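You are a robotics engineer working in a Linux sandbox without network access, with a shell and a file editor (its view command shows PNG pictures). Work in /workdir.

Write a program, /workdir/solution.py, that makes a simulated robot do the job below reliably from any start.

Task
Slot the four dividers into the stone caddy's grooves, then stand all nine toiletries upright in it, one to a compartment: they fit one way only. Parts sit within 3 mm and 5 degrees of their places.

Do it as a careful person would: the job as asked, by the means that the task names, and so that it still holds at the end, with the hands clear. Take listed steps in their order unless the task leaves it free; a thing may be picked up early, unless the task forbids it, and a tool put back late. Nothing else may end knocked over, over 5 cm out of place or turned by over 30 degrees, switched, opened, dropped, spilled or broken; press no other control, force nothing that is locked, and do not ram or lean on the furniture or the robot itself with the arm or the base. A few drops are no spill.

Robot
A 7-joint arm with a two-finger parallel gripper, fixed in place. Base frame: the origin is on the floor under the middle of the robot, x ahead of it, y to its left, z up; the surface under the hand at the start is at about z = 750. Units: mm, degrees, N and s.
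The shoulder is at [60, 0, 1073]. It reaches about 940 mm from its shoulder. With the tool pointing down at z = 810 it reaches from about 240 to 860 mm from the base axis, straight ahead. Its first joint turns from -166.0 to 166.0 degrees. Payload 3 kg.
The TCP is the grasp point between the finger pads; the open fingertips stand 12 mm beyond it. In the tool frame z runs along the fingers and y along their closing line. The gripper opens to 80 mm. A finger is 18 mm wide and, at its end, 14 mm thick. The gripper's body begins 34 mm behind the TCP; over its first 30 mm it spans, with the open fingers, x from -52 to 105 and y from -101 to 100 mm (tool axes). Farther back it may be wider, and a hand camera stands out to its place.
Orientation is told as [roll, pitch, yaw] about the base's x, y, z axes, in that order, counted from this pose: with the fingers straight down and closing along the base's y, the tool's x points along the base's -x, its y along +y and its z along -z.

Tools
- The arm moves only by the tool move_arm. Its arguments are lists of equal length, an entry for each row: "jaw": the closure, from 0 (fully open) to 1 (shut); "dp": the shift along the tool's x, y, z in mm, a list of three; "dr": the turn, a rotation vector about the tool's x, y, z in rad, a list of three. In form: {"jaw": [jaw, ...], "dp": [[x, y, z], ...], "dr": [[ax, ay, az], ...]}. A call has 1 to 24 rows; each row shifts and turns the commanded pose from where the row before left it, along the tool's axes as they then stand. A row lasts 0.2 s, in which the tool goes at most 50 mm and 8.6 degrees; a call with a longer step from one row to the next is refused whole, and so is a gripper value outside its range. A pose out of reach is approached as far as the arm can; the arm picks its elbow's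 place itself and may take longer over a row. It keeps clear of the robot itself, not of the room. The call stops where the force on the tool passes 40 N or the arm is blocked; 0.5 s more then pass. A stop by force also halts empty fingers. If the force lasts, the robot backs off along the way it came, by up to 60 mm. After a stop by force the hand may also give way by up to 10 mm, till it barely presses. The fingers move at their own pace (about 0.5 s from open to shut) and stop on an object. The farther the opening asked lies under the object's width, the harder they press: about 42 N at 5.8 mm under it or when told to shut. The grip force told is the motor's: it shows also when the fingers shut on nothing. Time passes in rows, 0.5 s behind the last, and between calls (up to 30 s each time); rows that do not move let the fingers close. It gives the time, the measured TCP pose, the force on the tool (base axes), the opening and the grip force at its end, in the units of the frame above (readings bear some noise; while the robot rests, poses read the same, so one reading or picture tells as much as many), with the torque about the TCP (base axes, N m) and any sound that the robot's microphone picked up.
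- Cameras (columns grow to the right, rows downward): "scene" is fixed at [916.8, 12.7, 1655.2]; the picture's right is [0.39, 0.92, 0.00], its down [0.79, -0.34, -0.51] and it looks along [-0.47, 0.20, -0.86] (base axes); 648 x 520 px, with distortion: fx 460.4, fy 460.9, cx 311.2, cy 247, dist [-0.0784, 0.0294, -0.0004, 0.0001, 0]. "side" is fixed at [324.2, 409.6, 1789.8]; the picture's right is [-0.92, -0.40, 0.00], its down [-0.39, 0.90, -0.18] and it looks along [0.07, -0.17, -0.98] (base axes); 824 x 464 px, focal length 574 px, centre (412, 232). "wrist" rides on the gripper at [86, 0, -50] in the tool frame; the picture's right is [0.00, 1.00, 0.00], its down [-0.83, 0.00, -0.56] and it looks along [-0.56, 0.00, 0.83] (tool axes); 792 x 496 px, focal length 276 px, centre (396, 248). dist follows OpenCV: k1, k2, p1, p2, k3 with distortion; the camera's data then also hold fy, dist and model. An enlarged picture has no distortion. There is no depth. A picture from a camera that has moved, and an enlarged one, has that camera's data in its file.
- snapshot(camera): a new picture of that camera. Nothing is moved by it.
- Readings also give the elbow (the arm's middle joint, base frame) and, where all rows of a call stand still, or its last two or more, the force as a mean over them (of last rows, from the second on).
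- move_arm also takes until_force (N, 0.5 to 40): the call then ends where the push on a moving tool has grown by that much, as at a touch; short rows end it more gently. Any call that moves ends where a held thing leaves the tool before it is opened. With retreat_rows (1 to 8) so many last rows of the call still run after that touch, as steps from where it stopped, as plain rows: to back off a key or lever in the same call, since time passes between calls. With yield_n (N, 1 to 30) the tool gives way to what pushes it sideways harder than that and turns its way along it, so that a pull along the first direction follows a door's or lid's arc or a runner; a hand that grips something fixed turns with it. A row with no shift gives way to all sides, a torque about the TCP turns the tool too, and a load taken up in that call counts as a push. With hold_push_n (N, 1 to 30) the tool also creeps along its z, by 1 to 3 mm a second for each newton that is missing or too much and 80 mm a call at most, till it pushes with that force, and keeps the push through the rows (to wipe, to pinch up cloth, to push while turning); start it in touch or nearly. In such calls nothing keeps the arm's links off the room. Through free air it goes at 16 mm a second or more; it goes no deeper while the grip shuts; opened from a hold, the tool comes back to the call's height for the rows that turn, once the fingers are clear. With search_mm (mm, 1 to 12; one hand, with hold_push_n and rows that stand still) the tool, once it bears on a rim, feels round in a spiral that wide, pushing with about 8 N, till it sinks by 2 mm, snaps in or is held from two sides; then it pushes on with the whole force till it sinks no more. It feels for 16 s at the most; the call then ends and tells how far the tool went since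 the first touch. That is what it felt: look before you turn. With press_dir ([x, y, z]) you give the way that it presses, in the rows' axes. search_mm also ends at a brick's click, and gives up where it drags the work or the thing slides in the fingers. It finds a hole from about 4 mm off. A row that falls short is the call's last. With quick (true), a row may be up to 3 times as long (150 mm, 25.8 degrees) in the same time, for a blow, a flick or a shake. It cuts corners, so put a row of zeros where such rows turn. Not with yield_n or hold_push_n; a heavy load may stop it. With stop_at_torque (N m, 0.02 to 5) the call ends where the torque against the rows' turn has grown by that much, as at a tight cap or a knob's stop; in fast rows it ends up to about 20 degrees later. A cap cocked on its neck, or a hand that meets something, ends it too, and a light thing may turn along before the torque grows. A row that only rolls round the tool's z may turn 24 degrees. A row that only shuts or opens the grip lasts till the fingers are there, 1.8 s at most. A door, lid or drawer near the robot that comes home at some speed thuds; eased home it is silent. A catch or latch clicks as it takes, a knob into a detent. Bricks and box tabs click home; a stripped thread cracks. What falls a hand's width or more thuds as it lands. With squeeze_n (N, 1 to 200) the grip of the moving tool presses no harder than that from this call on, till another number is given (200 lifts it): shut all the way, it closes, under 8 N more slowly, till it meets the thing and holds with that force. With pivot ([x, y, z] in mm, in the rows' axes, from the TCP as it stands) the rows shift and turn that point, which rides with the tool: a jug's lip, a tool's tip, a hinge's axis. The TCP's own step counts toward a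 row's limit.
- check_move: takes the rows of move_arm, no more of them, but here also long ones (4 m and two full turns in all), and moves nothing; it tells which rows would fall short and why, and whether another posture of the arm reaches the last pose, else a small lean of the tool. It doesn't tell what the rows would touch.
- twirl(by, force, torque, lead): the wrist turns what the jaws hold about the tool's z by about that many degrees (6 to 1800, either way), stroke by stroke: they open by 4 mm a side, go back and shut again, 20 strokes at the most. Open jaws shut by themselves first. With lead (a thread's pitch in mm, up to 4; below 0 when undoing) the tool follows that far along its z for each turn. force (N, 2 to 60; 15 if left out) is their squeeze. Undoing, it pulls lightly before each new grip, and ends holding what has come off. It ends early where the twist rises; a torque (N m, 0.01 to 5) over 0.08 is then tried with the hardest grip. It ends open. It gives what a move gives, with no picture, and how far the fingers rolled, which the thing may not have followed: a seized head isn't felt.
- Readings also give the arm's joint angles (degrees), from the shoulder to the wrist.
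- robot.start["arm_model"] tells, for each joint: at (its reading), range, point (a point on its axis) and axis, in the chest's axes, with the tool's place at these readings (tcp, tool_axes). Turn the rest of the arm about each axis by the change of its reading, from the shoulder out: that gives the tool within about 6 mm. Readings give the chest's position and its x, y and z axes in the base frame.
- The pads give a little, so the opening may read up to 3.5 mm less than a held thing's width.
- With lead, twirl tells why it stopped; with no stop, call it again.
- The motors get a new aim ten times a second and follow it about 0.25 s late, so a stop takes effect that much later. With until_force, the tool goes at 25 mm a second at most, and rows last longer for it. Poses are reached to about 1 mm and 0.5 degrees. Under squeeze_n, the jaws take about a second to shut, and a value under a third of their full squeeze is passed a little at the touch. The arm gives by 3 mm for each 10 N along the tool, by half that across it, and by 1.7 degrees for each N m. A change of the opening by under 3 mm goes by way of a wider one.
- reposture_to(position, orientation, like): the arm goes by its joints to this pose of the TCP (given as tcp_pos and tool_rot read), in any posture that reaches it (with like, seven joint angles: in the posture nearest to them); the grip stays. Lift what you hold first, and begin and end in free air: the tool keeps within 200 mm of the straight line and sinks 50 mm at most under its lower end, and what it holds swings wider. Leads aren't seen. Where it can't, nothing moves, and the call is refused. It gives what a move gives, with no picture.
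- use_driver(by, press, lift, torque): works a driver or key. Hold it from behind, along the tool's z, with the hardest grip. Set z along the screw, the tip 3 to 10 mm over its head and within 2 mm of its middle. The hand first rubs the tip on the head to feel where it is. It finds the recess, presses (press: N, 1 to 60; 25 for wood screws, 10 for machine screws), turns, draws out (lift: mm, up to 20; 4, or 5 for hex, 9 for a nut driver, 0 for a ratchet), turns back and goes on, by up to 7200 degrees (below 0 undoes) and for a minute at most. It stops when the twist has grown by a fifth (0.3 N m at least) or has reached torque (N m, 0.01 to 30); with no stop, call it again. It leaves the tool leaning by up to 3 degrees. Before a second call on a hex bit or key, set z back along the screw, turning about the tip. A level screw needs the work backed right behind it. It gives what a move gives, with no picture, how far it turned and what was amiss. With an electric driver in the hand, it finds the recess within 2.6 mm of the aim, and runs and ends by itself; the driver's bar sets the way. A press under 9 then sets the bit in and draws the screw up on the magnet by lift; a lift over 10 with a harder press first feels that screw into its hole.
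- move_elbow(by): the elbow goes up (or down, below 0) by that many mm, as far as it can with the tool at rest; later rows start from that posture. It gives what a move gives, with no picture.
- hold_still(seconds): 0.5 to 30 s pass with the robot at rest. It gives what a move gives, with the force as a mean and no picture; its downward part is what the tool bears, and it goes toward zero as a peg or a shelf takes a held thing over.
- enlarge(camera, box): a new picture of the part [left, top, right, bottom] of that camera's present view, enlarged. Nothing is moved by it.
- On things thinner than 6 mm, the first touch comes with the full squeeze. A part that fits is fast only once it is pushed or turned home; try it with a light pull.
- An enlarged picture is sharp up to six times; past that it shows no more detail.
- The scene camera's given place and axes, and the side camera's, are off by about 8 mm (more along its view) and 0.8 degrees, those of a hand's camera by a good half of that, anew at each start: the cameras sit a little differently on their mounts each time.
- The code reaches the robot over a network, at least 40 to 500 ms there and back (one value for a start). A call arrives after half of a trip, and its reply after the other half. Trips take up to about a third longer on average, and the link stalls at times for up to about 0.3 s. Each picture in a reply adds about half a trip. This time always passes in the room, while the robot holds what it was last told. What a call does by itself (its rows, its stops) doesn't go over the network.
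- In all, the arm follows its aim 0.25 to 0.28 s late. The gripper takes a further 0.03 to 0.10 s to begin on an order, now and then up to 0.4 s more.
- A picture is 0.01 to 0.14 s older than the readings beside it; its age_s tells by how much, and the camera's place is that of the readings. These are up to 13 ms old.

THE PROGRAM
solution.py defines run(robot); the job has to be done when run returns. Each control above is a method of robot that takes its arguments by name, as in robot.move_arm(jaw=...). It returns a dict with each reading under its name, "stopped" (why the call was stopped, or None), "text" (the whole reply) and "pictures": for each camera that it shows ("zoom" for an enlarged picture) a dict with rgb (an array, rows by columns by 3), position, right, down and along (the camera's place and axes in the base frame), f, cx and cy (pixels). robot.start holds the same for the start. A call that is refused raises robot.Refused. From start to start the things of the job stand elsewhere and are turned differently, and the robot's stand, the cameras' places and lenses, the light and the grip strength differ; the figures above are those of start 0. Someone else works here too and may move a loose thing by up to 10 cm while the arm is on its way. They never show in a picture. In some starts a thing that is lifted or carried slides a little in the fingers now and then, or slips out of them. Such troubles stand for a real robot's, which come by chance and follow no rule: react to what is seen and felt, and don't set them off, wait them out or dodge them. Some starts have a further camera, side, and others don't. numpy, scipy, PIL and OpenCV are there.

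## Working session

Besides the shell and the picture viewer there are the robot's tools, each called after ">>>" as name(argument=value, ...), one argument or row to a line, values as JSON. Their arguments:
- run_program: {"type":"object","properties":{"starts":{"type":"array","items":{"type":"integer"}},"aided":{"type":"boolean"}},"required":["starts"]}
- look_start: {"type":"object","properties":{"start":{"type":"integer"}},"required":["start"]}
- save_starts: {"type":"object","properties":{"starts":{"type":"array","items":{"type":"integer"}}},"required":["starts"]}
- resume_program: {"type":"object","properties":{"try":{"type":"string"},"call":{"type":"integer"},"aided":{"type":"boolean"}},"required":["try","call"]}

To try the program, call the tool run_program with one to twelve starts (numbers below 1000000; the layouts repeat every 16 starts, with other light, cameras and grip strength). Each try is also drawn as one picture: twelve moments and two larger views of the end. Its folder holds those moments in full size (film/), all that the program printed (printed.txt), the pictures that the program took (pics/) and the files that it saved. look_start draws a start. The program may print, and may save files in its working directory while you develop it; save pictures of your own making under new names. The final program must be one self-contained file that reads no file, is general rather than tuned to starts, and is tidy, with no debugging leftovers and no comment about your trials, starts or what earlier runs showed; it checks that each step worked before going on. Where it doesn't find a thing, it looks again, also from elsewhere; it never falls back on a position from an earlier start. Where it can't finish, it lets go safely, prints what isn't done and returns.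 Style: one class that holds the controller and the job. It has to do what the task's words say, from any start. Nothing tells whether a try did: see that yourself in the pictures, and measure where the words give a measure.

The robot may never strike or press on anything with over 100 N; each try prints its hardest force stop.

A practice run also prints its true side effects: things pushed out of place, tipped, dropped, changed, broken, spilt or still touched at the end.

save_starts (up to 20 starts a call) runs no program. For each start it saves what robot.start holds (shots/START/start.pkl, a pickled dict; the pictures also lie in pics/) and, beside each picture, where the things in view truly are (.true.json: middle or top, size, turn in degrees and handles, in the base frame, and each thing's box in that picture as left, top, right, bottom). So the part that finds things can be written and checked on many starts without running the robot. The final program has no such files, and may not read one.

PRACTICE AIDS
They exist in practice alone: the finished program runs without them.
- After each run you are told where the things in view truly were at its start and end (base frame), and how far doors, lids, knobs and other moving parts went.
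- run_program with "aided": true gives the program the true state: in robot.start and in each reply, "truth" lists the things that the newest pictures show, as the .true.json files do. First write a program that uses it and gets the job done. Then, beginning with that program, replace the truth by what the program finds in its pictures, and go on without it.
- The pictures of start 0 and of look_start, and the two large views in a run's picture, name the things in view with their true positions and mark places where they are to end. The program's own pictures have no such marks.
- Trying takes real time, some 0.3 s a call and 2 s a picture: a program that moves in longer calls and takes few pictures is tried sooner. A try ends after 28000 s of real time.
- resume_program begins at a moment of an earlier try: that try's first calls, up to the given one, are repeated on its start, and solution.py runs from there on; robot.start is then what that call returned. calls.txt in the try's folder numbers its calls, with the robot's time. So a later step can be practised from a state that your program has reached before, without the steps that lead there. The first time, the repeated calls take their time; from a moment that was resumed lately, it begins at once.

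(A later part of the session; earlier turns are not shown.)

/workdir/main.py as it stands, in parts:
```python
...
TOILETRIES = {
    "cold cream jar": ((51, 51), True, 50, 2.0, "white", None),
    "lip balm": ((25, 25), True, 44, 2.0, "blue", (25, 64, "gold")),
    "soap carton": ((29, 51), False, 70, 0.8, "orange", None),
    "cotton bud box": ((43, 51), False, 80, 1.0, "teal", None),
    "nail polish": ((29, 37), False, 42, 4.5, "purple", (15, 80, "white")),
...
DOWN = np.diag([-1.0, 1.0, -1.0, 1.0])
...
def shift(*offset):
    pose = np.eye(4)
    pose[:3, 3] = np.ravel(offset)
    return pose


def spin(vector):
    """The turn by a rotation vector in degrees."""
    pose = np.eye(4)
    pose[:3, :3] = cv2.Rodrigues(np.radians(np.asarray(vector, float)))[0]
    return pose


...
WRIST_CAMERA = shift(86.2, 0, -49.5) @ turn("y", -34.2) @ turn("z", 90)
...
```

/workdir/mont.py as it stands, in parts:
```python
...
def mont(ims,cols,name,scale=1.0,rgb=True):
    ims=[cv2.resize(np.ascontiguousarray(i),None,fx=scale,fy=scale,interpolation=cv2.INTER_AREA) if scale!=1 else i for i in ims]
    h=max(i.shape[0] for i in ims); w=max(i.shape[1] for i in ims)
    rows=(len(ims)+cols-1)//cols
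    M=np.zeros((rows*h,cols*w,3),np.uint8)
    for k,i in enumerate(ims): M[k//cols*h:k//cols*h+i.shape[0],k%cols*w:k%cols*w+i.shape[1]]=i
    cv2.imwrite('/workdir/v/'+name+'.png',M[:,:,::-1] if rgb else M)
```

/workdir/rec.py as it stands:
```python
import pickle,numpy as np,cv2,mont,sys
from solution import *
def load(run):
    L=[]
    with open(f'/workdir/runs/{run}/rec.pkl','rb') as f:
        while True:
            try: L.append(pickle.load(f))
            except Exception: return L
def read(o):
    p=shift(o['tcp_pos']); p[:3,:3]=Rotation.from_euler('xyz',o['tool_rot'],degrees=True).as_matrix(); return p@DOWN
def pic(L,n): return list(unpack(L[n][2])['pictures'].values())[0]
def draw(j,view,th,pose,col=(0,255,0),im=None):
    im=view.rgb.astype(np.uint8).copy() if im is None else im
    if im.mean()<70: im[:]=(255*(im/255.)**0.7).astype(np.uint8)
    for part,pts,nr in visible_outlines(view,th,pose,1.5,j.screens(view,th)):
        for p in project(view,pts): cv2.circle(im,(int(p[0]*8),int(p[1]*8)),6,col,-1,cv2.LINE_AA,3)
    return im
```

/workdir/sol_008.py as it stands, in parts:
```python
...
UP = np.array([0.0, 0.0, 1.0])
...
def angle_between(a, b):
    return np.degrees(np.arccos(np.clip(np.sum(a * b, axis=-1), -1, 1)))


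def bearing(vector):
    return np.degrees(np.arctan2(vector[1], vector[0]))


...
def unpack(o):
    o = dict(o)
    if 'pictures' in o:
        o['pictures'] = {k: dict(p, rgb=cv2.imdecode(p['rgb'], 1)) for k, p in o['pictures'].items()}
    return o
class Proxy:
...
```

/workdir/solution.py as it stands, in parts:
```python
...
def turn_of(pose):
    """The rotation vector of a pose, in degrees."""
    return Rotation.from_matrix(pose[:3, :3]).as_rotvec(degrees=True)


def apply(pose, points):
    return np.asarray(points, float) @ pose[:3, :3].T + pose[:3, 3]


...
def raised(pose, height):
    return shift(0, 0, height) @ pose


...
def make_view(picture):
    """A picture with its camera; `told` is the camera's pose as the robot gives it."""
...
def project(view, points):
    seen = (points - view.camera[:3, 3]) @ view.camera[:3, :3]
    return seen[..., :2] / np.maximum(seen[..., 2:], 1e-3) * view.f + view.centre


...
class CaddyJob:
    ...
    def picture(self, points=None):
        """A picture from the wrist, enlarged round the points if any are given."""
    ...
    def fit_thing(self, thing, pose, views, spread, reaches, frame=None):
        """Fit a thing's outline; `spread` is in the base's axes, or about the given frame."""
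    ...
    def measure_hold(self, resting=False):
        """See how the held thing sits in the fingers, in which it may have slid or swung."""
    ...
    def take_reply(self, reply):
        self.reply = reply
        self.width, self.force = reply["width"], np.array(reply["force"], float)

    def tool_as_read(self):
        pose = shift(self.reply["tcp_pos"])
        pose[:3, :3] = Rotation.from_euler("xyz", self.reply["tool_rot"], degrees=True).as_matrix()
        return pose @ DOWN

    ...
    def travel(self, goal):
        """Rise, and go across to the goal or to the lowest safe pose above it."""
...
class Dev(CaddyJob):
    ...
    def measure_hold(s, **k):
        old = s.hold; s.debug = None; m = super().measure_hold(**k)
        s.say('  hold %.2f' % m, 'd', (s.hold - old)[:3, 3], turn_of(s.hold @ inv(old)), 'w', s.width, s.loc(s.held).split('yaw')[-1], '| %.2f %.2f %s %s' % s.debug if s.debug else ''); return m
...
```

```bash
cd /workdir && cat > t_arm.py <<'E'
from rec import *
np.set_printoptions(precision=2,suppress=True,linewidth=200)
L=load(sys.argv[1]); a=int(sys.argv[2]); b=int(sys.argv[3])
cmd=shift(192.2,420.9,1053.6)
cmd=read(L[0][2])
eul=lambda T:Rotation.from_matrix((T@DOWN)[:3,:3]).as_euler('xyz',degrees=True)
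for n in range(1,b):
    name,k,o=L[n]
    if name=='move_arm':
        for dp,dr in zip(k['dp'],k['dr']): cmd=cmd@shift(dp)@spin(np.degrees(dr))
        last=o
        if o['stopped']: cmd=read(o)
    elif n>=a and 'pictures' in o and o['pictures']:
        p=list(o['pictures'].values())[0]
        if k.get('camera')!='wrist': continue
        t=shift(p['position']); t[:3,:3]=np.array([p['right'],p['down'],p['along']]).T; t=t@inv(WRIST_CAMERA)
        print(n,'cmd',cmd[:3,3],eul(cmd),'cam',t[:3,3],eul(t),'d',t[:3,3]-cmd[:3,3],'read',np.array(last['tcp_pos'])-t[:3,3])
E
python t_arm.py 009_start2 48 110
```

```text
49 cmd [-46.58 588.02 839.97] [   0.3    -0.11 -120.15] cam [-46.62 588.46 839.02] [   0.37    0.05 -120.17] d [-0.04  0.44 -0.95] read [ 0.32 -0.06 -0.22]
51 cmd [-46.56 589.15 840.81] [   0.39   -0.21 -120.03] cam [-47.13 590.25 839.82] [   0.37    0.05 -120.17] d [-0.57  1.11 -0.99] read [ 0.33 -0.25 -0.12]
53 cmd [-46.04 588.47 840.84] [   0.48   -0.32 -119.9 ] cam [-46.86 589.23 839.13] [   0.75   -0.28 -120.15] d [-0.82  0.75 -1.71] read [ 0.26 -0.13  0.37]
55 cmd [-45.77 588.82 841.58] [   0.19   -0.08 -119.79] cam [-45.95 589.46 840.03] [   0.36    0.04 -119.65] d [-0.18  0.64 -1.54] read [-0.05 -0.06  0.17]
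57 cmd [-46.42 588.94 841.4 ] [   0.28   -0.17 -120.19] cam [-47.71 590.14 839.42] [   0.36    0.05 -120.15] d [-1.28  1.19 -1.98] read [ 0.11  0.06 -0.12]
58 cmd [-46.42 588.94 841.4 ] [   0.28   -0.17 -120.19] cam [-47.71 590.13 839.43] [   0.36    0.04 -120.15] d [-1.28  1.19 -1.97] read [ 0.11  0.07 -0.13]
61 cmd [-46.43 588.94 839.4 ] [   0.28   -0.17 -120.19] cam [-47.61 590.23 837.75] [   0.36    0.04 -120.15] d [-1.18  1.28 -1.65] read [ 0.11 -0.23 -0.15]
63 cmd [-46.43 588.94 837.4 ] [   0.28   -0.17 -120.19] cam [-47.39 590.23 835.54] [   0.37    0.04 -120.15] d [-0.96  1.29 -1.86] read [-0.11 -0.23 -0.34]
65 cmd [-46.44 588.95 835.4 ] [   0.28   -0.17 -120.19] cam [-47.6  590.24 833.74] [   0.36    0.04 -120.15] d [-1.16  1.29 -1.66] read [ 0.1  -0.14 -0.14]
67 cmd [-46.45 588.95 833.4 ] [   0.28   -0.17 -120.19] cam [-47.59 590.32 832.34] [   0.37    0.04 -120.14] d [-1.14  1.37 -1.06] read [ 0.19 -0.22 -0.04]
69 cmd [-46.45 588.95 831.4 ] [   0.28   -0.17 -120.19] cam [-47.22 589.36 830.11] [   0.36    0.06 -120.17] d [-0.77  0.41 -1.29] read [ 0.32 -0.26 -0.01]
71 cmd [-46.46 588.95 829.4 ] [   0.28   -0.17 -120.19] cam [-46.99 589.22 827.55] [   0.37    0.04 -120.14] d [-0.53  0.28 -1.85] read [ 0.19 -0.12 -0.05]
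73 cmd [-46.46 588.95 827.4 ] [   0.28   -0.17 -120.19] cam [-46.39 589.32 825.24] [   0.38    0.04 -120.15] d [ 0.08  0.38 -2.16] read [ 0.09 -0.02 -0.04]
75 cmd [-46.47 588.95 825.4 ] [   0.28   -0.17 -120.19] cam [-46.42 589.76 823.53] [   0.35    0.05 -120.16] d [ 0.05  0.81 -1.87] read [ 0.02 -0.26  0.17]
77 cmd [-46.27 589.3  825.4 ] [   0.28   -0.17 -120.19] cam [-46.43 589.65 823.54] [   0.35    0.04 -120.16] d [-0.16  0.36 -1.86] read [ 0.03 -0.15  0.16]
79 cmd [-46.07 589.64 825.4 ] [   0.28   -0.17 -120.19] cam [-46.33 589.65 823.54] [   0.35    0.04 -120.16] d [-0.26  0.01 -1.86] read [-0.07 -0.15  0.16]
81 cmd [-45.87 589.99 825.4 ] [   0.28   -0.17 -120.19] cam [-46.43 590.35 823.23] [   0.36    0.05 -120.16] d [-0.56  0.36 -2.17] read [ 0.23  0.05 -0.03]
83 cmd [-45.67 590.33 825.4 ] [   0.28   -0.17 -120.19] cam [-46.43 590.35 823.32] [   0.36    0.05 -120.16] d [-0.76  0.02 -2.07] read [ 0.23  0.05 -0.12]
85 cmd [-45.47 590.68 825.4 ] [   0.28   -0.17 -120.19] cam [-45.8  591.24 822.93] [   0.37    0.05 -120.15] d [-0.33  0.56 -2.46] read [ 0.1  -0.14 -0.13]
87 cmd [-45.26 591.03 825.4 ] [   0.28   -0.17 -120.19] cam [-45.92 591.24 823.73] [   0.37    0.05 -120.16] d [-0.65  0.22 -1.66] read [ 0.32 -0.14 -0.13]
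89 cmd [-45.06 591.37 825.4 ] [   0.28   -0.17 -120.19] cam [-45.7  592.05 823.51] [   0.37    0.06 -120.16] d [-0.64  0.67 -1.89] read [ 0.3  -0.25 -0.11]
91 cmd [-44.86 591.72 825.4 ] [   0.28   -0.17 -120.19] cam [-45.7  592.05 823.51] [   0.37    0.06 -120.15] d [-0.84  0.33 -1.89] read [ 0.3  -0.25 -0.11]
94 cmd [-46.67 588.6  825.4 ] [   0.28   -0.17 -120.19] cam [-46.79 589.64 823.73] [   0.38    0.05 -120.15] d [-0.12  1.03 -1.67] read [ 0.29 -0.14  0.17]
96 cmd [-46.87 588.26 825.4 ] [   0.28   -0.17 -120.19] cam [-46.79 589.64 823.72] [   0.38    0.05 -120.15] d [ 0.08  1.38 -1.68] read [ 0.39 -0.24  0.28]
98 cmd [-47.07 587.91 825.4 ] [   0.28   -0.17 -120.19] cam [-46.79 589.64 823.72] [   0.38    0.05 -120.15] d [ 0.29  1.73 -1.68] read [ 0.39 -0.24  0.18]
100 cmd [-47.27 587.57 825.4 ] [   0.28   -0.17 -120.19] cam [-47.5  589.14 823.54] [   0.37    0.04 -120.16] d [-0.23  1.58 -1.86] read [ 0.   -0.14  0.16]
102 cmd [-47.47 587.22 825.4 ] [   0.28   -0.17 -120.19] cam [-48.3  587.94 823.25] [   0.37    0.04 -120.15] d [-0.83  0.72 -2.16] read [ 0.3  -0.14  0.05]
104 cmd [-47.67 586.87 825.4 ] [   0.28   -0.17 -120.19] cam [-48.3  587.94 823.24] [   0.37    0.04 -120.15] d [-0.63  1.06 -2.16] read [ 0.3  -0.14  0.06]
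106 cmd [-47.87 586.53 825.4 ] [   0.28   -0.17 -120.19] cam [-48.21 587.93 824.24] [   0.37    0.04 -120.16] d [-0.33  1.41 -1.17] read [ 0.11 -0.23 -0.14]
108 cmd [-48.07 586.18 825.4 ] [   0.28   -0.17 -120.19] cam [-49.2  587.73 823.84] [   0.37    0.04 -120.15] d [-1.13  1.55 -1.56] read [ 0.   -0.33 -0.24]
```

```bash
cd /workdir
cat > exp1.py <<'E'

class Exp(Dev):
    def raw(s, goal, still=3, step=4, **g):
        d = inv(s.cmd) @ goal; n = max(1, int(np.ceil(norm(d[:3, 3]) / step)))
        r = s.robot.move_arm(jaw=[s.jaw] * (n + still), dp=[(d[:3, 3] / n).tolist()] * n + [[0, 0, 0]] * still, dr=[(np.radians(turn_of(d)) / n).tolist()] * n + [[0, 0, 0]] * still, **g)
        s.take_reply(r); s.cmd = goal
        s.force = np.array(r.get('mean force', r['force'])); return r
    def rel(s, tool):
        e = inv(s.target) @ tool @ s.hold
        return 'pos %s rot %s' % (np.array2string(e[:3, 3], precision=2), np.array2string(turn_of(e), precision=2))
    def now(s): return shift(s.roff) @ s.tool_as_read()
    def F(s): return (s.force - s.f0) @ s.target[:3, :3]
    def ft(s):
        return 'F %s T %s' % (np.array2string(s.F(), precision=1), np.array2string((np.array(s.reply['ft_torque']) - s.t0) @ s.target[:3, :3], precision=2))
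    def scene(s):
        v = make_view(s.robot.start['pictures']['scene']); c = project(v, apply(s.caddy, (0, 0, 70)))
        s.robot.enlarge(camera='scene', box=[int(c[0] - 100), int(c[1] - 80), int(c[0] + 100), int(c[1] + 80)])
    def pivot(s):
        th = s.held; v = [s.picture(apply(s.now() @ s.hold, th.skin))]
        pose, sup = s.fit_thing(th, s.tool @ s.hold, v, (1, 0.5, 1, 0.4, 3, 1), (3, 2, 1, 0.6), s.tool)
        h = inv(s.tool) @ pose
        print('   pivot', np.array2string(turn_of(h @ inv(s.hold)), precision=2), np.array2string((h - s.hold)[:3, 3], precision=2), '%.2f' % sup, [t['tilt'] for t in s.robot.truth if t['name'] == th.name and t['centre'][2] > 790])
    def set_down(s, move):
        s.target = move.target
        s.travel(move.target @ inv(s.hold)); s.measure_hold(resting=True); s.scene()
        s.roff = s.tool[:3, 3] - s.tool_as_read()[:3, 3]; s.cmd = s.tool
        E = []; Fs = []; Ts = []
        for h in (52, 49, 46, 43, 40, 37, 34):
            r = s.raw(raised(move.target, h) @ inv(s.hold), 3, 10); E.append((s.now() - s.cmd)[:3, 3]); Fs.append(s.force); Ts.append(r['ft_torque'])
            print('free', s.rel(s.now()), r['force'], r.get('mean force'))
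        s.f0, s.t0, bias = np.mean(Fs, 0), np.mean(Ts, 0), np.mean(E, 0); print('bias', bias)
        at = lambda x, y, h: shift(-bias) @ move.target @ shift(x, y, h) @ inv(s.hold)
        s.pivot(); s.scene()
        for h in range(32, 14, -2):
            s.raw(at(0, 0, h)); print('down', h, s.ft(), s.rel(s.now()))
        for ax in (0, 1):
            for sg in (1, -1):
                for i in range(1, 7):
                    o = np.eye(2)[ax] * sg * 0.6 * i
                    s.raw(at(*o, 16)); print('probe', o, s.ft(), s.rel(s.now()))
                    if abs(s.F()[ax]) > 4: break
                s.raw(at(0, 0, 16))
        s.raw(at(0, 0, 34)); s.pivot()
        for o in ((0, 1.3), (0, -1.3), (1.3, 0), (-1.3, 0)):
            s.raw(at(*o, 32))
            for h in range(31, 22, -1):
                s.raw(at(*o, h)); print('try', o, h, s.ft(), s.rel(s.now()))
                if s.F()[2] > 5: break
            s.raw(at(*o, 34)); s.pivot()
        s.scene()
        raise SystemExit
Dev = Exp
E
cat sol_008.py exp1.py > solution.py; echo "/workdir/runs/008_start10/rec.pkl 44" > resume.txt
```

```text
(no output)
```

>>> resume_program(
  try="008_start10",
  call=44,
  aided=true,
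)

```text
start 10: the program ran to its end; ended at 252 s after 85 calls; force stops 0; side effects: cd long2 is still touched; picture: runs/010_start10/film.png
truly, at the start (base frame, mm): long divider middle [559.0, 333.0, 774.0], turned -45.0 degrees; short divider middle [701.0, 192.0, 774.0], turned 135.0 degrees; long divider middle [730.0, 221.0, 774.0], turned 135.0 degrees; short divider middle [589.0, 363.0, 774.0], turned -45.0 degrees; cold cream jar middle [826.0, 134.0, 784.0], turned 70.0 degrees; lip balm middle [501.0, 434.0, 791.0], turned -17.0 degrees; soap carton middle [612.0, 563.0, 794.0], turned 17.0 degrees; cotton bud box middle [924.0, 59.0, 790.0], turned 58.0 degrees; nail polish middle [932.0, 256.0, 799.0], turned -153.0 degrees; scent bottle middle [517.0, 523.0, 804.0], turned 71.0 degrees; rose water bottle middle [787.0, 529.0, 801.0], turned 118.0 degrees; talc tin middle [591.0, 468.0, 816.0], turned 99.0 degrees; hair oil bottle middle [408.0, 540.0, 810.0], turned -169.0 degrees
truly, at the end (base frame, mm): long divider middle [560.0, 333.0, 774.0], turned -45.0 degrees; short divider middle [701.0, 192.0, 774.0], turned 135.0 degrees; long divider middle [751.0, 386.0, 815.0], turned -45.0 degrees; short divider middle [589.0, 363.0, 774.0], turned -45.0 degrees; cold cream jar middle [826.0, 134.0, 784.0], turned 70.0 degrees; lip balm middle [501.0, 434.0, 791.0], turned -17.0 degrees; soap carton middle [613.0, 563.0, 794.0], turned 17.0 degrees; cotton bud box middle [924.0, 59.0, 790.0], turned 58.0 degrees; nail polish middle [932.0, 256.0, 799.0], turned -153.0 degrees; scent bottle middle [517.0, 522.0, 804.0], turned 71.0 degrees; rose water bottle middle [787.0, 529.0, 801.0], turned 118.0 degrees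; talc tin middle [591.0, 468.0, 816.0], turned 99.0 degrees; hair oil bottle middle [408.0, 540.0, 810.0], turned -169.0 degrees; stone caddy middle [746.0, 378.0, 779.0], turned -45.0 degrees; black work board middle [711.0, 343.0, 760.0], turned -45.0 degrees; kettle base middle [948.0, 663.0, 761.0], turned 32.0 degrees
truly, parts that move: cutlery drawer slides from 0 (shut) to 310 (open) mm: 0 at the start, 0 to 0 on the way, 0 at the end
Traceback (most recent call last):
calls 129 pics 30 sim 251.1 real 178 cpu 13
```

```bash
cd /workdir && sed -n '22,200p' runs/010_start10/out.txt | cut -c1-140 | head -100
```

```text
#44 p20 t97   hold 0.52 d [-0.3  0.2  0. ] [ 0.  -0.  -0.1] w 3.4  179.8 ERR [ 0.1 -0.4 -0.1] ttilt 1 
#48 p21 t120   hold 0.73 d [-0.  0.  0.] [ 0.  -0.   0.1] w 3.3  -0.3 ERR [-0.6 -0.6 -0.6] ttilt 0 
free pos [-0.1   0.67 51.52] rot [ 0.01 -0.25  0.17] [-0.1, 0.3, -0.5] [-0.02, -0.21, -0.36]
free pos [-0.24  0.67 49.52] rot [ 0.01 -0.25  0.17] [-0.3, 0.9, -0.1] [0.09, -0.06, -0.44]
free pos [-0.66  0.53 46.12] rot [ 0.01 -0.25  0.17] [-0.7, -0.5, -1.1] [-0.02, 0.14, -0.06]
free pos [ 0.4  -0.39 43.02] rot [ 0.01 -0.25  0.17] [0.0, 1.3, -0.3] [0.34, -0.12, 0.07]
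free pos [ 0.54 -0.24 39.92] rot [ 0.01 -0.25  0.17] [0.4, -0.4, -0.4] [0.08, -0.08, -0.29]
free pos [ 0.54 -0.39 36.22] rot [ 0.01 -0.25  0.17] [0.2, 0.1, -1.1] [-0.11, -0.07, 0.09]
free pos [ 0.04 -0.88 33.12] rot [ 0.01 -0.25  0.17] [0.3, 0.0, 0.1] [-0.15, -0.09, -0.02]
bias [-0.   0.  -0.2]
   pivot [-0.   -1.16  0.11] [-0.38 -0.06  0.3 ] 0.95 [0]
down 32 F [-0.2  0.3 -0. ] T [ 0.05 -0.04  0.  ] pos [ 1.53 -1.24 31.42] rot [ 0.01 -0.25  0.17]
down 30 F [-0.1  0.   0.2] T [ 0.01  0.02 -0.01] pos [ 1.31 -0.03 29.42] rot [ 0.01 -0.25  0.17]
down 28 F [-1.   1.   1.6] T [ 0.06 -0.11 -0.04] pos [ 0.91 -0.48 28.72] rot [ 0.11 -0.45  0.08]
down 26 F [-1.7  0.2  1.5] T [ 0.03 -0.01 -0.02] pos [ 0.54 -0.67 26.62] rot [ 0.01 -0.25  0.07]
down 24 F [-0.3  0.1  0.1] T [-0.01 -0.03 -0.01] pos [ 1.03 -0.74 23.62] rot [ 0.01 -0.25  0.07]
down 22 F [-0.2  0.1 -0.3] T [-0.02 -0.02 -0.02] pos [ 0.61 -0.6  21.52] rot [ 0.01 -0.25  0.07]
down 20 F [ 0.1  0.3 -0.1] T [ 0.02 -0.03 -0.01] pos [ 0.89 -0.74 19.22] rot [ 0.01 -0.25  0.17]
down 18 F [-2.4  0.1  0.1] T [-0.02  0.05  0.  ] pos [ 0.63 -0.1  17.42] rot [ 0.01 -0.15  0.17]
down 16 F [-0.9 -0.   0.3] T [-0.    0.01  0.01] pos [ 0.89 -0.17 15.52] rot [ 0.01 -0.25  0.17]
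probe [0.6 0. ] F [-2.7  0.9 -0.1] T [-0.02  0.02  0.  ] pos [ 0.92 -0.34 15.52] rot [ 0.11 -0.15  0.18]
probe [1.2 0. ] F [-2.9  0.9 -0. ] T [0.01 0.05 0.  ] pos [ 0.99 -0.41 15.52] rot [ 0.11 -0.15  0.18]
probe [1.8 0. ] F [-2.3 -0.4  0.3] T [-0.03  0.01 -0.03] pos [ 1.06 -0.25 15.52] rot [ 0.01 -0.15  0.07]
probe [2.4 0. ] F [-4.5  0.  -0.7] T [0.01 0.13 0.01] pos [ 1.11 -0.39 15.82] rot [0.01 0.05 0.27]
probe [-0.6 -0. ] F [ 0.1  0.1 -0. ] T [-0.05 -0.01  0.  ] pos [ 0.89 -0.32 15.32] rot [ 0.01 -0.25  0.17]
probe [-1.2 -0. ] F [-0.1  0.5  0.4] T [ 0.01  0.03 -0.02] pos [-0.1  -0.74 16.52] rot [ 0.01 -0.25  0.07]
probe [-1.8 -0. ] F [ 0.1  0.2 -0. ] T [ 0.01 -0.   -0.05] pos [ 0.16 -0.67 15.12] rot [ 0.01 -0.35  0.07]
probe [-2.4 -0. ] F [ 1.7  1.6 -0.5] T [ 0.02 -0.04 -0.02] pos [ 0.16 -0.77 15.22] rot [ 0.11 -0.35  0.08]
probe [-3. -0.] F [2.2 1.3 0. ] T [ 0.03 -0.04  0.01] pos [ 0.16 -0.77 15.22] rot [ 0.11 -0.35  0.08]
probe [-3.6 -0. ] F [3.9 0.3 0.3] T [-0.02 -0.05  0.  ] pos [ 0.13 -0.74 15.32] rot [ 0.01 -0.45  0.07]
probe [0.  0.6] F [-2.3 -0.4  0.3] T [-0.02  0.03 -0.04] pos [ 0.7  -0.6  15.32] rot [ 0.01 -0.15  0.07]
probe [0.  1.2] F [-2.5 -2.2  0.4] T [-0.02  0.06 -0.07] pos [ 0.77 -0.01 15.32] rot [-0.09 -0.15  0.05]
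probe [0.  1.8] F [-2.5 -1.9  0.3] T [-0.06  0.08 -0.05] pos [ 1.06 -0.01 15.22] rot [-0.09 -0.15  0.05]
probe [0.  2.4] F [-3.3 -4.2  1. ] T [-0.07  0.07 -0.03] pos [ 1.06  0.09 15.22] rot [-0.19 -0.15  0.03]
probe [-0.  -0.6] F [-1.   1.1 -0.3] T [ 0.02 -0.01 -0.04] pos [ 1.1  -0.62 15.12] rot [ 0.11 -0.25  0.08]
probe [-0.  -1.2] F [-1.4  0.8 -0.3] T [ 0.04  0.04 -0.08] pos [ 1.24 -0.95 15.22] rot [ 0.01 -0.25  0.07]
probe [-0.  -1.8] F [-1.1  4.1 -0.4] T [ 0.04  0.04 -0.04] pos [ 1.31 -0.93 15.32] rot [ 0.21 -0.25  0.1 ]
   pivot [-0.   -1.19  0.15] [-0.41 -0.03  0.24] 0.96 [0]
try (0, 1.3) 31 F [ 0.1 -0.6  1.4] T [-0.01  0.02  0.02] pos [ 0.99  1.43 30.82] rot [ 0.11 -0.15  0.18]
try (0, 1.3) 30 F [ 0.1 -0.8  1.5] T [-0.02 -0.06  0.03] pos [ 0.92  1.36 30.72] rot [ 0.11 -0.15  0.18]
try (0, 1.3) 29 F [ 0.  -1.2  3.6] T [-0.04 -0.03  0.06] pos [ 1.2   1.5  30.72] rot [ 0.11 -0.15  0.28]
try (0, 1.3) 28 F [-0.6 -2.4  5.5] T [-0.04 -0.1   0.11] pos [ 1.25  1.5  30.52] rot [ 0.11 -0.25  0.28]
   pivot [ 0.   -0.88 -0.02] [-0.3  -0.01  0.28] 0.95 [0]
try (0, -1.3) 31 F [-0.1  0.1  0.1] T [-0.02 -0.02 -0.02] pos [ 0.91 -1.05 30.42] rot [ 0.11 -0.15  0.08]
try (0, -1.3) 30 F [-0.2  0.4  0.3] T [-0.01  0.   -0.06] pos [ 0.87 -0.77 29.42] rot [ 0.11 -0.05  0.08]
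try (0, -1.3) 29 F [-0.1 -0.3  0.4] T [-0.01 -0.03 -0.01] pos [ 0.56 -0.13 28.72] rot [ 0.11 -0.15  0.08]
try (0, -1.3) 28 F [ 0.  -0.1  0.1] T [-0.02 -0.   -0.04] pos [ 0.77  0.08 26.32] rot [ 0.11 -0.15  0.08]
try (0, -1.3) 27 F [-0.7  1.1 -0.4] T [ 0.03  0.01 -0.06] pos [ 0.91 -0.91 26.62] rot [ 0.11 -0.15  0.08]
try (0, -1.3) 26 F [0.  0.3 0.2] T [ 0.01  0.01 -0.03] pos [ 0.99 -0.84 25.52] rot [ 0.11 -0.15  0.08]
try (0, -1.3) 25 F [-0.   0.1 -0.1] T [-0.   -0.02 -0.05] pos [ 0.84 -0.98 24.42] rot [ 0.11 -0.15  0.08]
try (0, -1.3) 24 F [0.3 1.4 0.5] T [ 0.05 -0.01 -0.02] pos [-0.   -0.69 23.52] rot [ 0.11 -0.15  0.08]
try (0, -1.3) 23 F [1.  1.1 0.3] T [ 0.04 -0.03 -0.03] pos [-0.   -0.69 23.52] rot [ 0.11 -0.15  0.08]
   pivot [-0.   -1.17  0.13] [-0.4  -0.03  0.12] 0.97 [0]
try (1.3, 0) 31 F [-0.1 -0.2 -0.2] T [-0.01 -0.03  0.03] pos [ 1.34 -1.47 30.92] rot [ 0.11 -0.15  0.08]
try (1.3, 0) 30 F [-0.5 -0.4  1.2] T [ 0.   -0.12 -0.04] pos [ 2.09 -0.91 29.72] rot [ 0.11 -0.25  0.08]
try (1.3, 0) 29 F [-1.4 -0.2  3. ] T [-0.01 -0.17 -0.02] pos [ 1.69 -0.7  29.12] rot [ 0.11 -0.45  0.08]
try (1.3, 0) 28 F [-2.  -2.3  3.6] T [-0.09 -0.17 -0.01] pos [ 1.55 -0.17 28.52] rot [ 0.01 -0.45  0.07]
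try (1.3, 0) 27 F [-1.7  0.4 -0.1] T [-0.    0.05 -0.01] pos [ 1.18 -0.98 25.32] rot [0.11 0.05 0.08]
try (1.3, 0) 26 F [-3.4 -1.   0.6] T [-0.06  0.01 -0.04] pos [ 1.29 -0.62 25.22] rot [ 0.11 -0.05 -0.02]
try (1.3, 0) 25 F [-3.3 -0.6  0.9] T [-0.02  0.06 -0.07] pos [ 1.29 -0.48 25.12] rot [ 0.11 -0.05  0.08]
try (1.3, 0) 24 F [-3.4 -1.6  1.7] T [-0.04  0.04 -0.01] pos [ 1.06 -0.25 24.42] rot [ 0.01 -0.15  0.07]
try (1.3, 0) 23 F [-3.3 -3.2  2.8] T [-0.09 -0.05 -0.01] pos [ 1.03 -0.17 24.02] rot [ 0.01 -0.25  0.07]
   pivot [-0.   -0.97  0.12] [-0.34 -0.06  0.17] 0.94 [0]
try (-1.3, 0) 31 F [ 0.2 -0.7  3.2] T [0.01 0.08 0.06] pos [-0.59  1.36 30.72] rot [0.11 0.05 0.18]
try (-1.3, 0) 30 F [1.4 0.1 3. ] T [-0.02  0.2   0.  ] pos [-0.71  1.33 30.22] rot [0.21 0.15 0.1 ]
try (-1.3, 0) 29 F [ 1.5 -0.1  4.6] T [-0.    0.25 -0.01] pos [-0.54  1.12 29.92] rot [0.21 0.25 0.1 ]
try (-1.3, 0) 28 F [ 1.4 -1.1  6.2] T [-0.02  0.23 -0.01] pos [-0.44  0.98 29.72] rot [0.21 0.35 0.  ]
   pivot [-0.01 -1.24  0.2 ] [-0.39 -0.11  0.17] 0.97 [0]
Traceback (most recent call last):
  File "solution.py", line 1512, in run
    try: Dev(p).run()
         ~~~~~~~~~~^^
  File "solution.py", line 1415, in run
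    if all(self.put_away(thing) for thing in self.dividers):
       ~~~^^^^^^^^^^^^^^^^^^^^^^^^^^^^^^^^^^^^^^^^^^^^^^^^^
  File "solution.py", line 1415, in <genexpr>
    if all(self.put_away(thing) for thing in self.dividers):
           ~~~~~~~~~~~~~^^^^^^^
  File "solution.py", line 1403, in put_away
    self.set_down(move)
    ~~~~~~~~~~~~~^^^^^^
  File "solution.py", line 1568, in set_down
    raise SystemExit
SystemExit
calls 129 pics 30 sim 251.1 real 178 cpu 13
```

```bash
cd /workdir
cat > solution.py <<'E'
import numpy as np, pickle
def run(robot):
    log=[]; cur=np.zeros(3)
    def go(p,tag,still=3):
        nonlocal cur
        p=np.array(p,float); d=(p-cur)*(-1,1,-1); cur=p
        r=robot.move_arm(jaw=[0]*(1+still),dp=[d.tolist()]+[[0,0,0]]*still,dr=[[0,0,0]]*(1+still))
        log.append((tag,p,np.array(r['tcp_pos']),r['tool_rot'],r['joint angles']))
    for i in range(1,5): go((20*i,20*i,-20*i),'go')
    o=cur.copy()
    for i in range(4): go(o,'same')
    for ax in range(3):
        e=np.eye(3)[ax]
        for i in range(1,25): go(o+e*0.25*i,'f%d'%ax)
        for i in range(23,-1,-1): go(o+e*0.25*i,'b%d'%ax)
    rng=np.random.default_rng(0)
    for i in range(10):
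        go(o+rng.normal(size=3)*6,'away'); go(o,'back')
    pickle.dump((robot.start['tcp_pos'],log),open('arm.pkl','wb'))
E
```

```text
(no output)
```

>>> run_program(
  starts=[0],
)

```text
start 0: the program ran to its end; ended at 288 s after 172 calls; force stops 0; side effects: none; picture: runs/011_start0/film.png
truly, at the start (base frame, mm): long divider middle [382.0, 227.0, 774.0], turned -45.0 degrees; short divider middle [524.0, 86.0, 774.0], turned 135.0 degrees; long divider middle [554.0, 115.0, 774.0], turned 135.0 degrees; short divider middle [412.0, 257.0, 774.0], turned -45.0 degrees; cold cream jar middle [797.0, 97.0, 784.0], turned -45.0 degrees; lip balm middle [268.0, 333.0, 791.0], turned -24.0 degrees; soap carton middle [337.0, 346.0, 794.0], turned 79.0 degrees; cotton bud box middle [661.0, 132.0, 799.0], turned 130.0 degrees; nail polish middle [722.0, 41.0, 799.0], turned 134.0 degrees; scent bottle middle [382.0, 439.0, 804.0], turned 110.0 degrees; rose water bottle middle [772.0, 173.0, 810.0], turned -22.0 degrees; talc tin middle [495.0, 410.0, 816.0], turned -40.0 degrees; hair oil bottle middle [297.0, 516.0, 810.0], turned 166.0 degrees; right wardrobe door middle [108.0, 802.0, 1231.0], turned to 0.0 degrees (shut 0.0, open 86.0)
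truly, at the end (base frame, mm): long divider middle [382.0, 227.0, 774.0], turned -45.0 degrees; short divider middle [524.0, 86.0, 774.0], turned 135.0 degrees; long divider middle [554.0, 115.0, 774.0], turned 135.0 degrees; short divider middle [412.0, 257.0, 774.0], turned -45.0 degrees; cold cream jar middle [797.0, 97.0, 784.0], turned -45.0 degrees; lip balm middle [268.0, 333.0, 791.0], turned -24.0 degrees; soap carton middle [337.0, 346.0, 794.0], turned 79.0 degrees; cotton bud box middle [661.0, 132.0, 799.0], turned 130.0 degrees; nail polish middle [722.0, 41.0, 799.0], turned 134.0 degrees; scent bottle middle [382.0, 439.0, 804.0], turned 110.0 degrees; rose water bottle middle [772.0, 173.0, 810.0], turned -22.0 degrees; talc tin middle [495.0, 410.0, 816.0], turned -40.0 degrees; hair oil bottle middle [297.0, 516.0, 810.0], turned 166.0 degrees; face cloth middle [517.0, 719.0, 764.0], its own corners [[455.0, 590.0, 773.0], [391.0, 656.0, 773.0], [577.0, 841.0, 770.0], [640.0, 774.0, 767.0]], 36% lying open; white tray middle [528.0, 711.0, 758.0], turned -42.0 degrees; stone caddy middle [569.0, 272.0, 779.0], turned -45.0 degrees
truly, parts that move: right wardrobe door turns from 0 (shut) to 86 (open) degrees: 0 at the start, 0 to 0 on the way, 0 at the end
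```

```bash
cd /workdir && python - <<'E'
import pickle,numpy as np,glob
np.set_printoptions(precision=1,suppress=True,linewidth=220)
s,log=pickle.load(open(sorted(glob.glob('runs/*/arm.pkl'))[-1],'rb'))
o=log[3][1]
for tag in ('same','f0','b0','f1','b1','f2','b2','back'):
    A=np.array([l[2]-s-o for l in log if l[0]==tag])
    print(tag); print(A.T)
E
```

```text
same
[[-1.3 -1.3 -1.3 -1.4]
 [-3.  -3.  -3.  -3. ]
 [ 1.3  1.3  1.3  1.3]]
f0
[[-0.7  0.6 -0.5  0.8  0.8  0.8  0.8  0.7  1.5  1.5  2.6  2.6  2.7  2.7  2.9  3.1  4.1  4.1  4.1  4.7  4.7  4.7  4.7  4.7]
 [-1.3 -0.9 -0.3  0.1  0.1  0.1  0.1  0.2 -0.2 -0.3 -0.6 -0.6 -0.6 -0.6  0.4  0.2  0.1  0.1  0.1 -0.4 -0.4 -0.4 -0.4 -0.4]
 [ 0.4  0.4  0.4  0.6  0.6  0.6  0.6 -0.5  0.5  0.5 -0.5 -0.5  0.7  0.7  0.5 -0.2 -0.4 -0.4 -0.4 -0.1 -0.1 -0.1 -0.1 -0.1]]
b0
[[ 4.7  4.8  4.7  3.8  5.2  4.7  3.8  4.1  3.6  3.6  2.8  2.2  2.2  1.8  1.8  1.6  0.8  0.5  1.4  1.4  1.4  1.4  0.5  0.5]
 [-0.4 -0.5 -0.4 -0.1  0.4 -0.6 -0.1  0.9 -0.1 -0.1  0.3 -0.7 -0.7  0.8  0.7 -0.6  1.2  0.2 -0.1 -0.1 -0.1 -0.1  0.2  0.2]
 [-0.1 -1.3 -0.2 -0.3 -0.4 -0.2 -0.2 -0.4 -0.3 -0.3 -0.1 -0.2 -0.2 -0.3 -0.3  0.  -0.3 -0.9 -0.1 -0.1 -0.1 -0.1 -0.3 -0.3]]
f1
[[ 0.5  0.5  0.   0.   0.   0.   0.   0.   0.3 -0.5 -0.5 -0.5 -0.5 -0.5 -0.3 -0.3 -0.6 -0.6 -0.6  0.6 -0.2 -0.3  0.1  0.1]
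 [ 0.2  0.2  1.5  1.5  1.5  1.5  1.5  1.5  2.4  2.8  2.8  2.8  2.8  2.8  3.6  3.6  2.8  2.8  2.8  3.4  3.7  3.7  4.6  4.6]
 [-0.3 -0.3 -0.2 -0.3 -0.3 -0.3 -0.3 -0.3 -0.2  0.   0.  -0.1  0.   0.  -0.2 -0.2 -0.3 -0.3 -0.3 -0.3  0.7  0.7  0.8  0.8]]
b1
[[-0.6  0.   0.  -0.1 -0.1 -0.1 -0.1 -0.1 -0.8 -0.8 -0.8  0.8  0.8  0.2  0.2  0.2  0.  -0.4 -0.4 -0.5 -0.6  0.6 -0.5 -0.5]
 [ 5.2  4.7  4.7  3.6  3.6  3.6  3.6  3.6  2.7  2.7  2.7  3.3  3.3  2.5  2.5  2.5  1.5  0.4  0.4  0.6  0.5  0.3  0.4  0.4]
 [-0.4 -0.2 -0.2 -0.2 -0.2 -0.2 -0.2 -0.2 -0.3 -0.3 -0.3 -0.2 -0.2 -0.2 -0.2 -0.2  0.1 -0.1 -0.1 -1.1 -0.1 -0.2  1.   1. ]]
f2
[[-0.5  0.3  0.3  0.3  0.3  0.3  0.3  0.3  0.3  0.3  0.3  0.3  0.3  0.2  0.2  0.2  0.2  0.2 -0.8 -0.9 -0.9 -0.9  0.5  0.5]
 [ 0.4  0.3  0.3  0.3  0.3  0.3  0.3  0.2  0.2  0.2  0.2  0.2  0.2 -0.4 -0.4 -0.4 -0.4 -0.4  0.2  0.2  0.2  0.2  0.8  0.8]
 [ 1.   0.8  0.8  0.8  0.8  0.8  0.8  2.1  2.1  2.1  2.1  2.1  2.1  3.   3.1  3.1  3.1  3.1  3.3  4.3  4.3  4.3  4.4  4.4]]
b2
[[ 0.5  0.5  0.5  0.5  0.6  1.   1.6  1.6  1.6  0.6  0.6  0.1  0.1  0.1  0.4  0.6  0.6 -0.3  0.2  0.6  0.7  0.3 -0.8  0.2]
 [ 0.8  0.8  0.7  0.7  0.7 -0.7  0.3  0.3  0.3  0.8  0.8 -0.3 -0.3 -0.3 -0.3  0.5  0.5  1.1 -0.3  0.8  0.7 -0.2  0.2 -0.2]
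 [ 4.4  4.4  5.3  5.3  4.3  3.4  3.2  3.2  3.2  3.2  3.2  2.2  2.1  2.2  1.4  1.5  1.5  1.3  1.4  1.4  0.4  0.5  0.4  0.3]]
back
[[ 0.4 -0.5  0.  -0.4  0.2  0.4  1.   0.5  1.   0.2]
 [-0.4  0.6  1.  -0.1 -0.8 -1.2  0.5 -0.7  1.   0.5]
 [ 0.5 -0.2 -0.3  0.6 -0.1  0.7 -0.1  0.2  1.2 -0.1]]
```

```bash
cd /workdir
cat sol_008.py exp1.py > solution.py; python - <<'E'
from rec import *
L=load('010_start10'); M=load('009_start2')
ns=[n for n,l in enumerate(L) if l[1].get('camera')=='scene']; ms=[n for n,l in enumerate(M) if l[1].get('camera')=='scene']
print(ns,ms, {k:v for k,v in pic(L,ns[0]).items() if k!='rgb'}, pic(L,ns[0])['rgb'].shape, {k:v for k,v in unpack(L[0][2])['pictures']['scene'].items() if k!='rgb'})
ims=[pic(L,n)['rgb'] for n in ns[:2]]+[pic(L,ns[1]-1)['rgb']]
mont.mont(ims,3,'a',0.8)
E
```

```text
[49, 58, 129] [39, 59] {'position': array([1240.7,   -9.3, 1474.6]), 'right': array([0.4, 0.9, 0. ]), 'down': array([ 0.6, -0.3, -0.7]), 'along': array([-0.6,  0.3, -0.7]), 'f': 1622.9, 'cx': 81.0, 'cy': 223.7, 'age_s': 0.033} (520, 648, 3) {'position': array([1240.7,   -9.3, 1474.6]), 'right': array([0.4, 0.9, 0. ]), 'down': array([ 0.6, -0.3, -0.7]), 'along': array([-0.6,  0.3, -0.7]), 'f': 506.2, 'cx': 311.2, 'cy': 247.0, 'fy': 506.8, 'dist': array([-0.1,  0. , -0. ,  0. ,  0. ]), 'model': 'radial', 'age_s': 0.017}
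```

View /workdir/v/a.png

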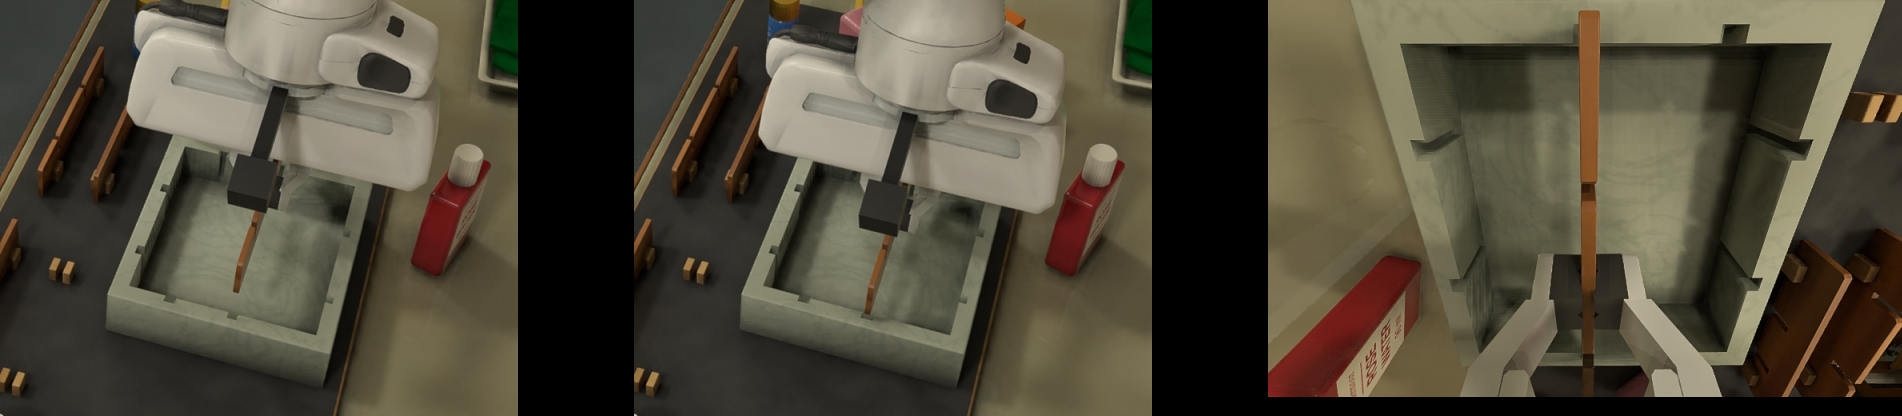

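```bash
cd /workdir && cat > t_slide.py <<'E'
from rec import *
# true position of the held thing in the tool frame at each wrist picture
for run in sys.argv[1:]:
    L=load(run); w=80; first=None; print(run)
    for n,(name,k,o) in enumerate(L):
        if name=='move_arm':
            w=o['width']; g=o['grip_force']; closed=k['jaw'][-1]>0.99
            if not closed or w<1: 
                if first is not None and w<1: print('   slipped',nm,'at',n,'t',o['time']-t0,str(o['stopped'])[:20],o['tcp_pos'],'from',p0)
                first=None
            last=o
        elif n>3 and 'truth' in o and closed and w>1 and k.get('camera')=='wrist':
            p=list(o['pictures'].values())[0]
            t=shift(p['position']); t[:3,:3]=np.array([p['right'],p['down'],p['along']]).T; t=t@inv(WRIST_CAMERA)
            c=[x for x in o['truth'] if x['name'] in TOILETRIES or 'divider' in x['name']]
            if first is None:
                x=min(c,key=lambda x:norm(np.array(x['centre'])-apply(t,(0,0,25)))); nm=x['name']; first=apply(inv(t),x['centre']); t0=last['time']; p0=last['tcp_pos']; cnt=0
            elif cnt==0:
                cnt=1; x=min([x for x in c if x['name']==nm] or c,key=lambda x:norm(apply(inv(t),x['centre'])-first)); d=apply(inv(t),x['centre'])-first
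                if norm(d)>1.6: print('  ',n,nm,'slide',d,'tilt',x['tilt'],'w',w,'grip',g)
E
python t_slide.py 007_start0 008_start1 008_start2 008_start5 008_start10
```

```text
007_start0
008_start1
   232 nail polish slide [-0.5 -1.6  0.1] tilt 1 w 14.2 grip 39.8
   294 rose water bottle slide [-1.7  0.2 -1. ] tilt 0 w 56.7 grip 40.0
   slipped rose water bottle at 311 t 2.8999999999999773 stopped in row 10: t [739.9, 16.2, 936.9] from [739.0, 15.0, 853.6]
008_start2
   320 long divider slide [ 3.6 -0.2 45.4] tilt 0 w 3.5 grip 23.4
   slipped cold cream jar at 553 t 6.2000000000000455 stopped in row 12: t [316.2, 734.8, 900.1] from [563.9, 528.7, 806.9]
   slipped nail polish at 998 t 40.200000000000045 stopped in row 14: t [-29.0, 593.9, 939.4] from [-34.4, 590.7, 816.4]
008_start5
   slipped long divider at 38 t 5.0 stopped in row 8: th [665.6, 117.7, 838.7] from [660.9, 78.0, 783.6]
008_start10
```

```bash
cd /workdir
cat sol_008.py > solution.py; python - <<'E'
from rec import *
import io,contextlib
class D(Dev):
    def fit_caddy(s,view,guess,radius):
        r=super().fit_caddy(view,guess,radius); s.log.append((s.robot.n,view,r)); print(s.robot.n,radius,'sup %.2f'%r[1],r[0][:3,3],bearing(r[0][:3,0]),angle_between(r[0][:3,2],UP),len(r[2][0].points)); return r
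p=Proxy(None,'runs/008_start7/rec.pkl',14); j=D(p); j.log=[]
try: j.run()
except BaseException as e: print(repr(e))
ims=[]
for n,v,r in j.log[1:9]:
    im=v.rgb.astype(np.uint8).copy()
    for q in r[2][0].pixels: cv2.circle(im,(int(q[0]),int(q[1])),1,(255,0,0),-1)
    ims.append(im)
mont.mont(ims,3,'a',0.65)
E
```

```text
2 40 sup 0.96 [640.  341.2 742. ] -45.13611268108311 0.41161156749718425 241
2 40 sup 0.73 [640.  341.3 741.9] 134.87822559744228 0.3549653837054844 193
4 20 sup 0.80 [636.6 354.9 762.7] -45.27471526798457 0.8434214607029524 210
6 20 sup 0.59 [638.8 352.8 765. ] -45.21627464432743 0.2831988312781909 200
8 20 sup 0.74 [635.  347.8 760.4] -45.2138821991959 0.1696642022526909 201
10 20 sup 0.76 [636.  347.5 763.9] -45.27257523106806 0.4931148363977628 198
12 20 sup 0.42 [641.  343.3 748.5] -45.3778597480258 1.4521525540981297 153
14 20 sup 0.61 [642.  347.2 764.5] -45.191598368794075 0.45243432908104164 210
#14 p7 t34 calib 6 0.78 [-3.1 -1.2  6.3] [640.  349.5 758.4] -44.55
AttributeError("'NoneType' object has no attribute 'move_arm'")
```

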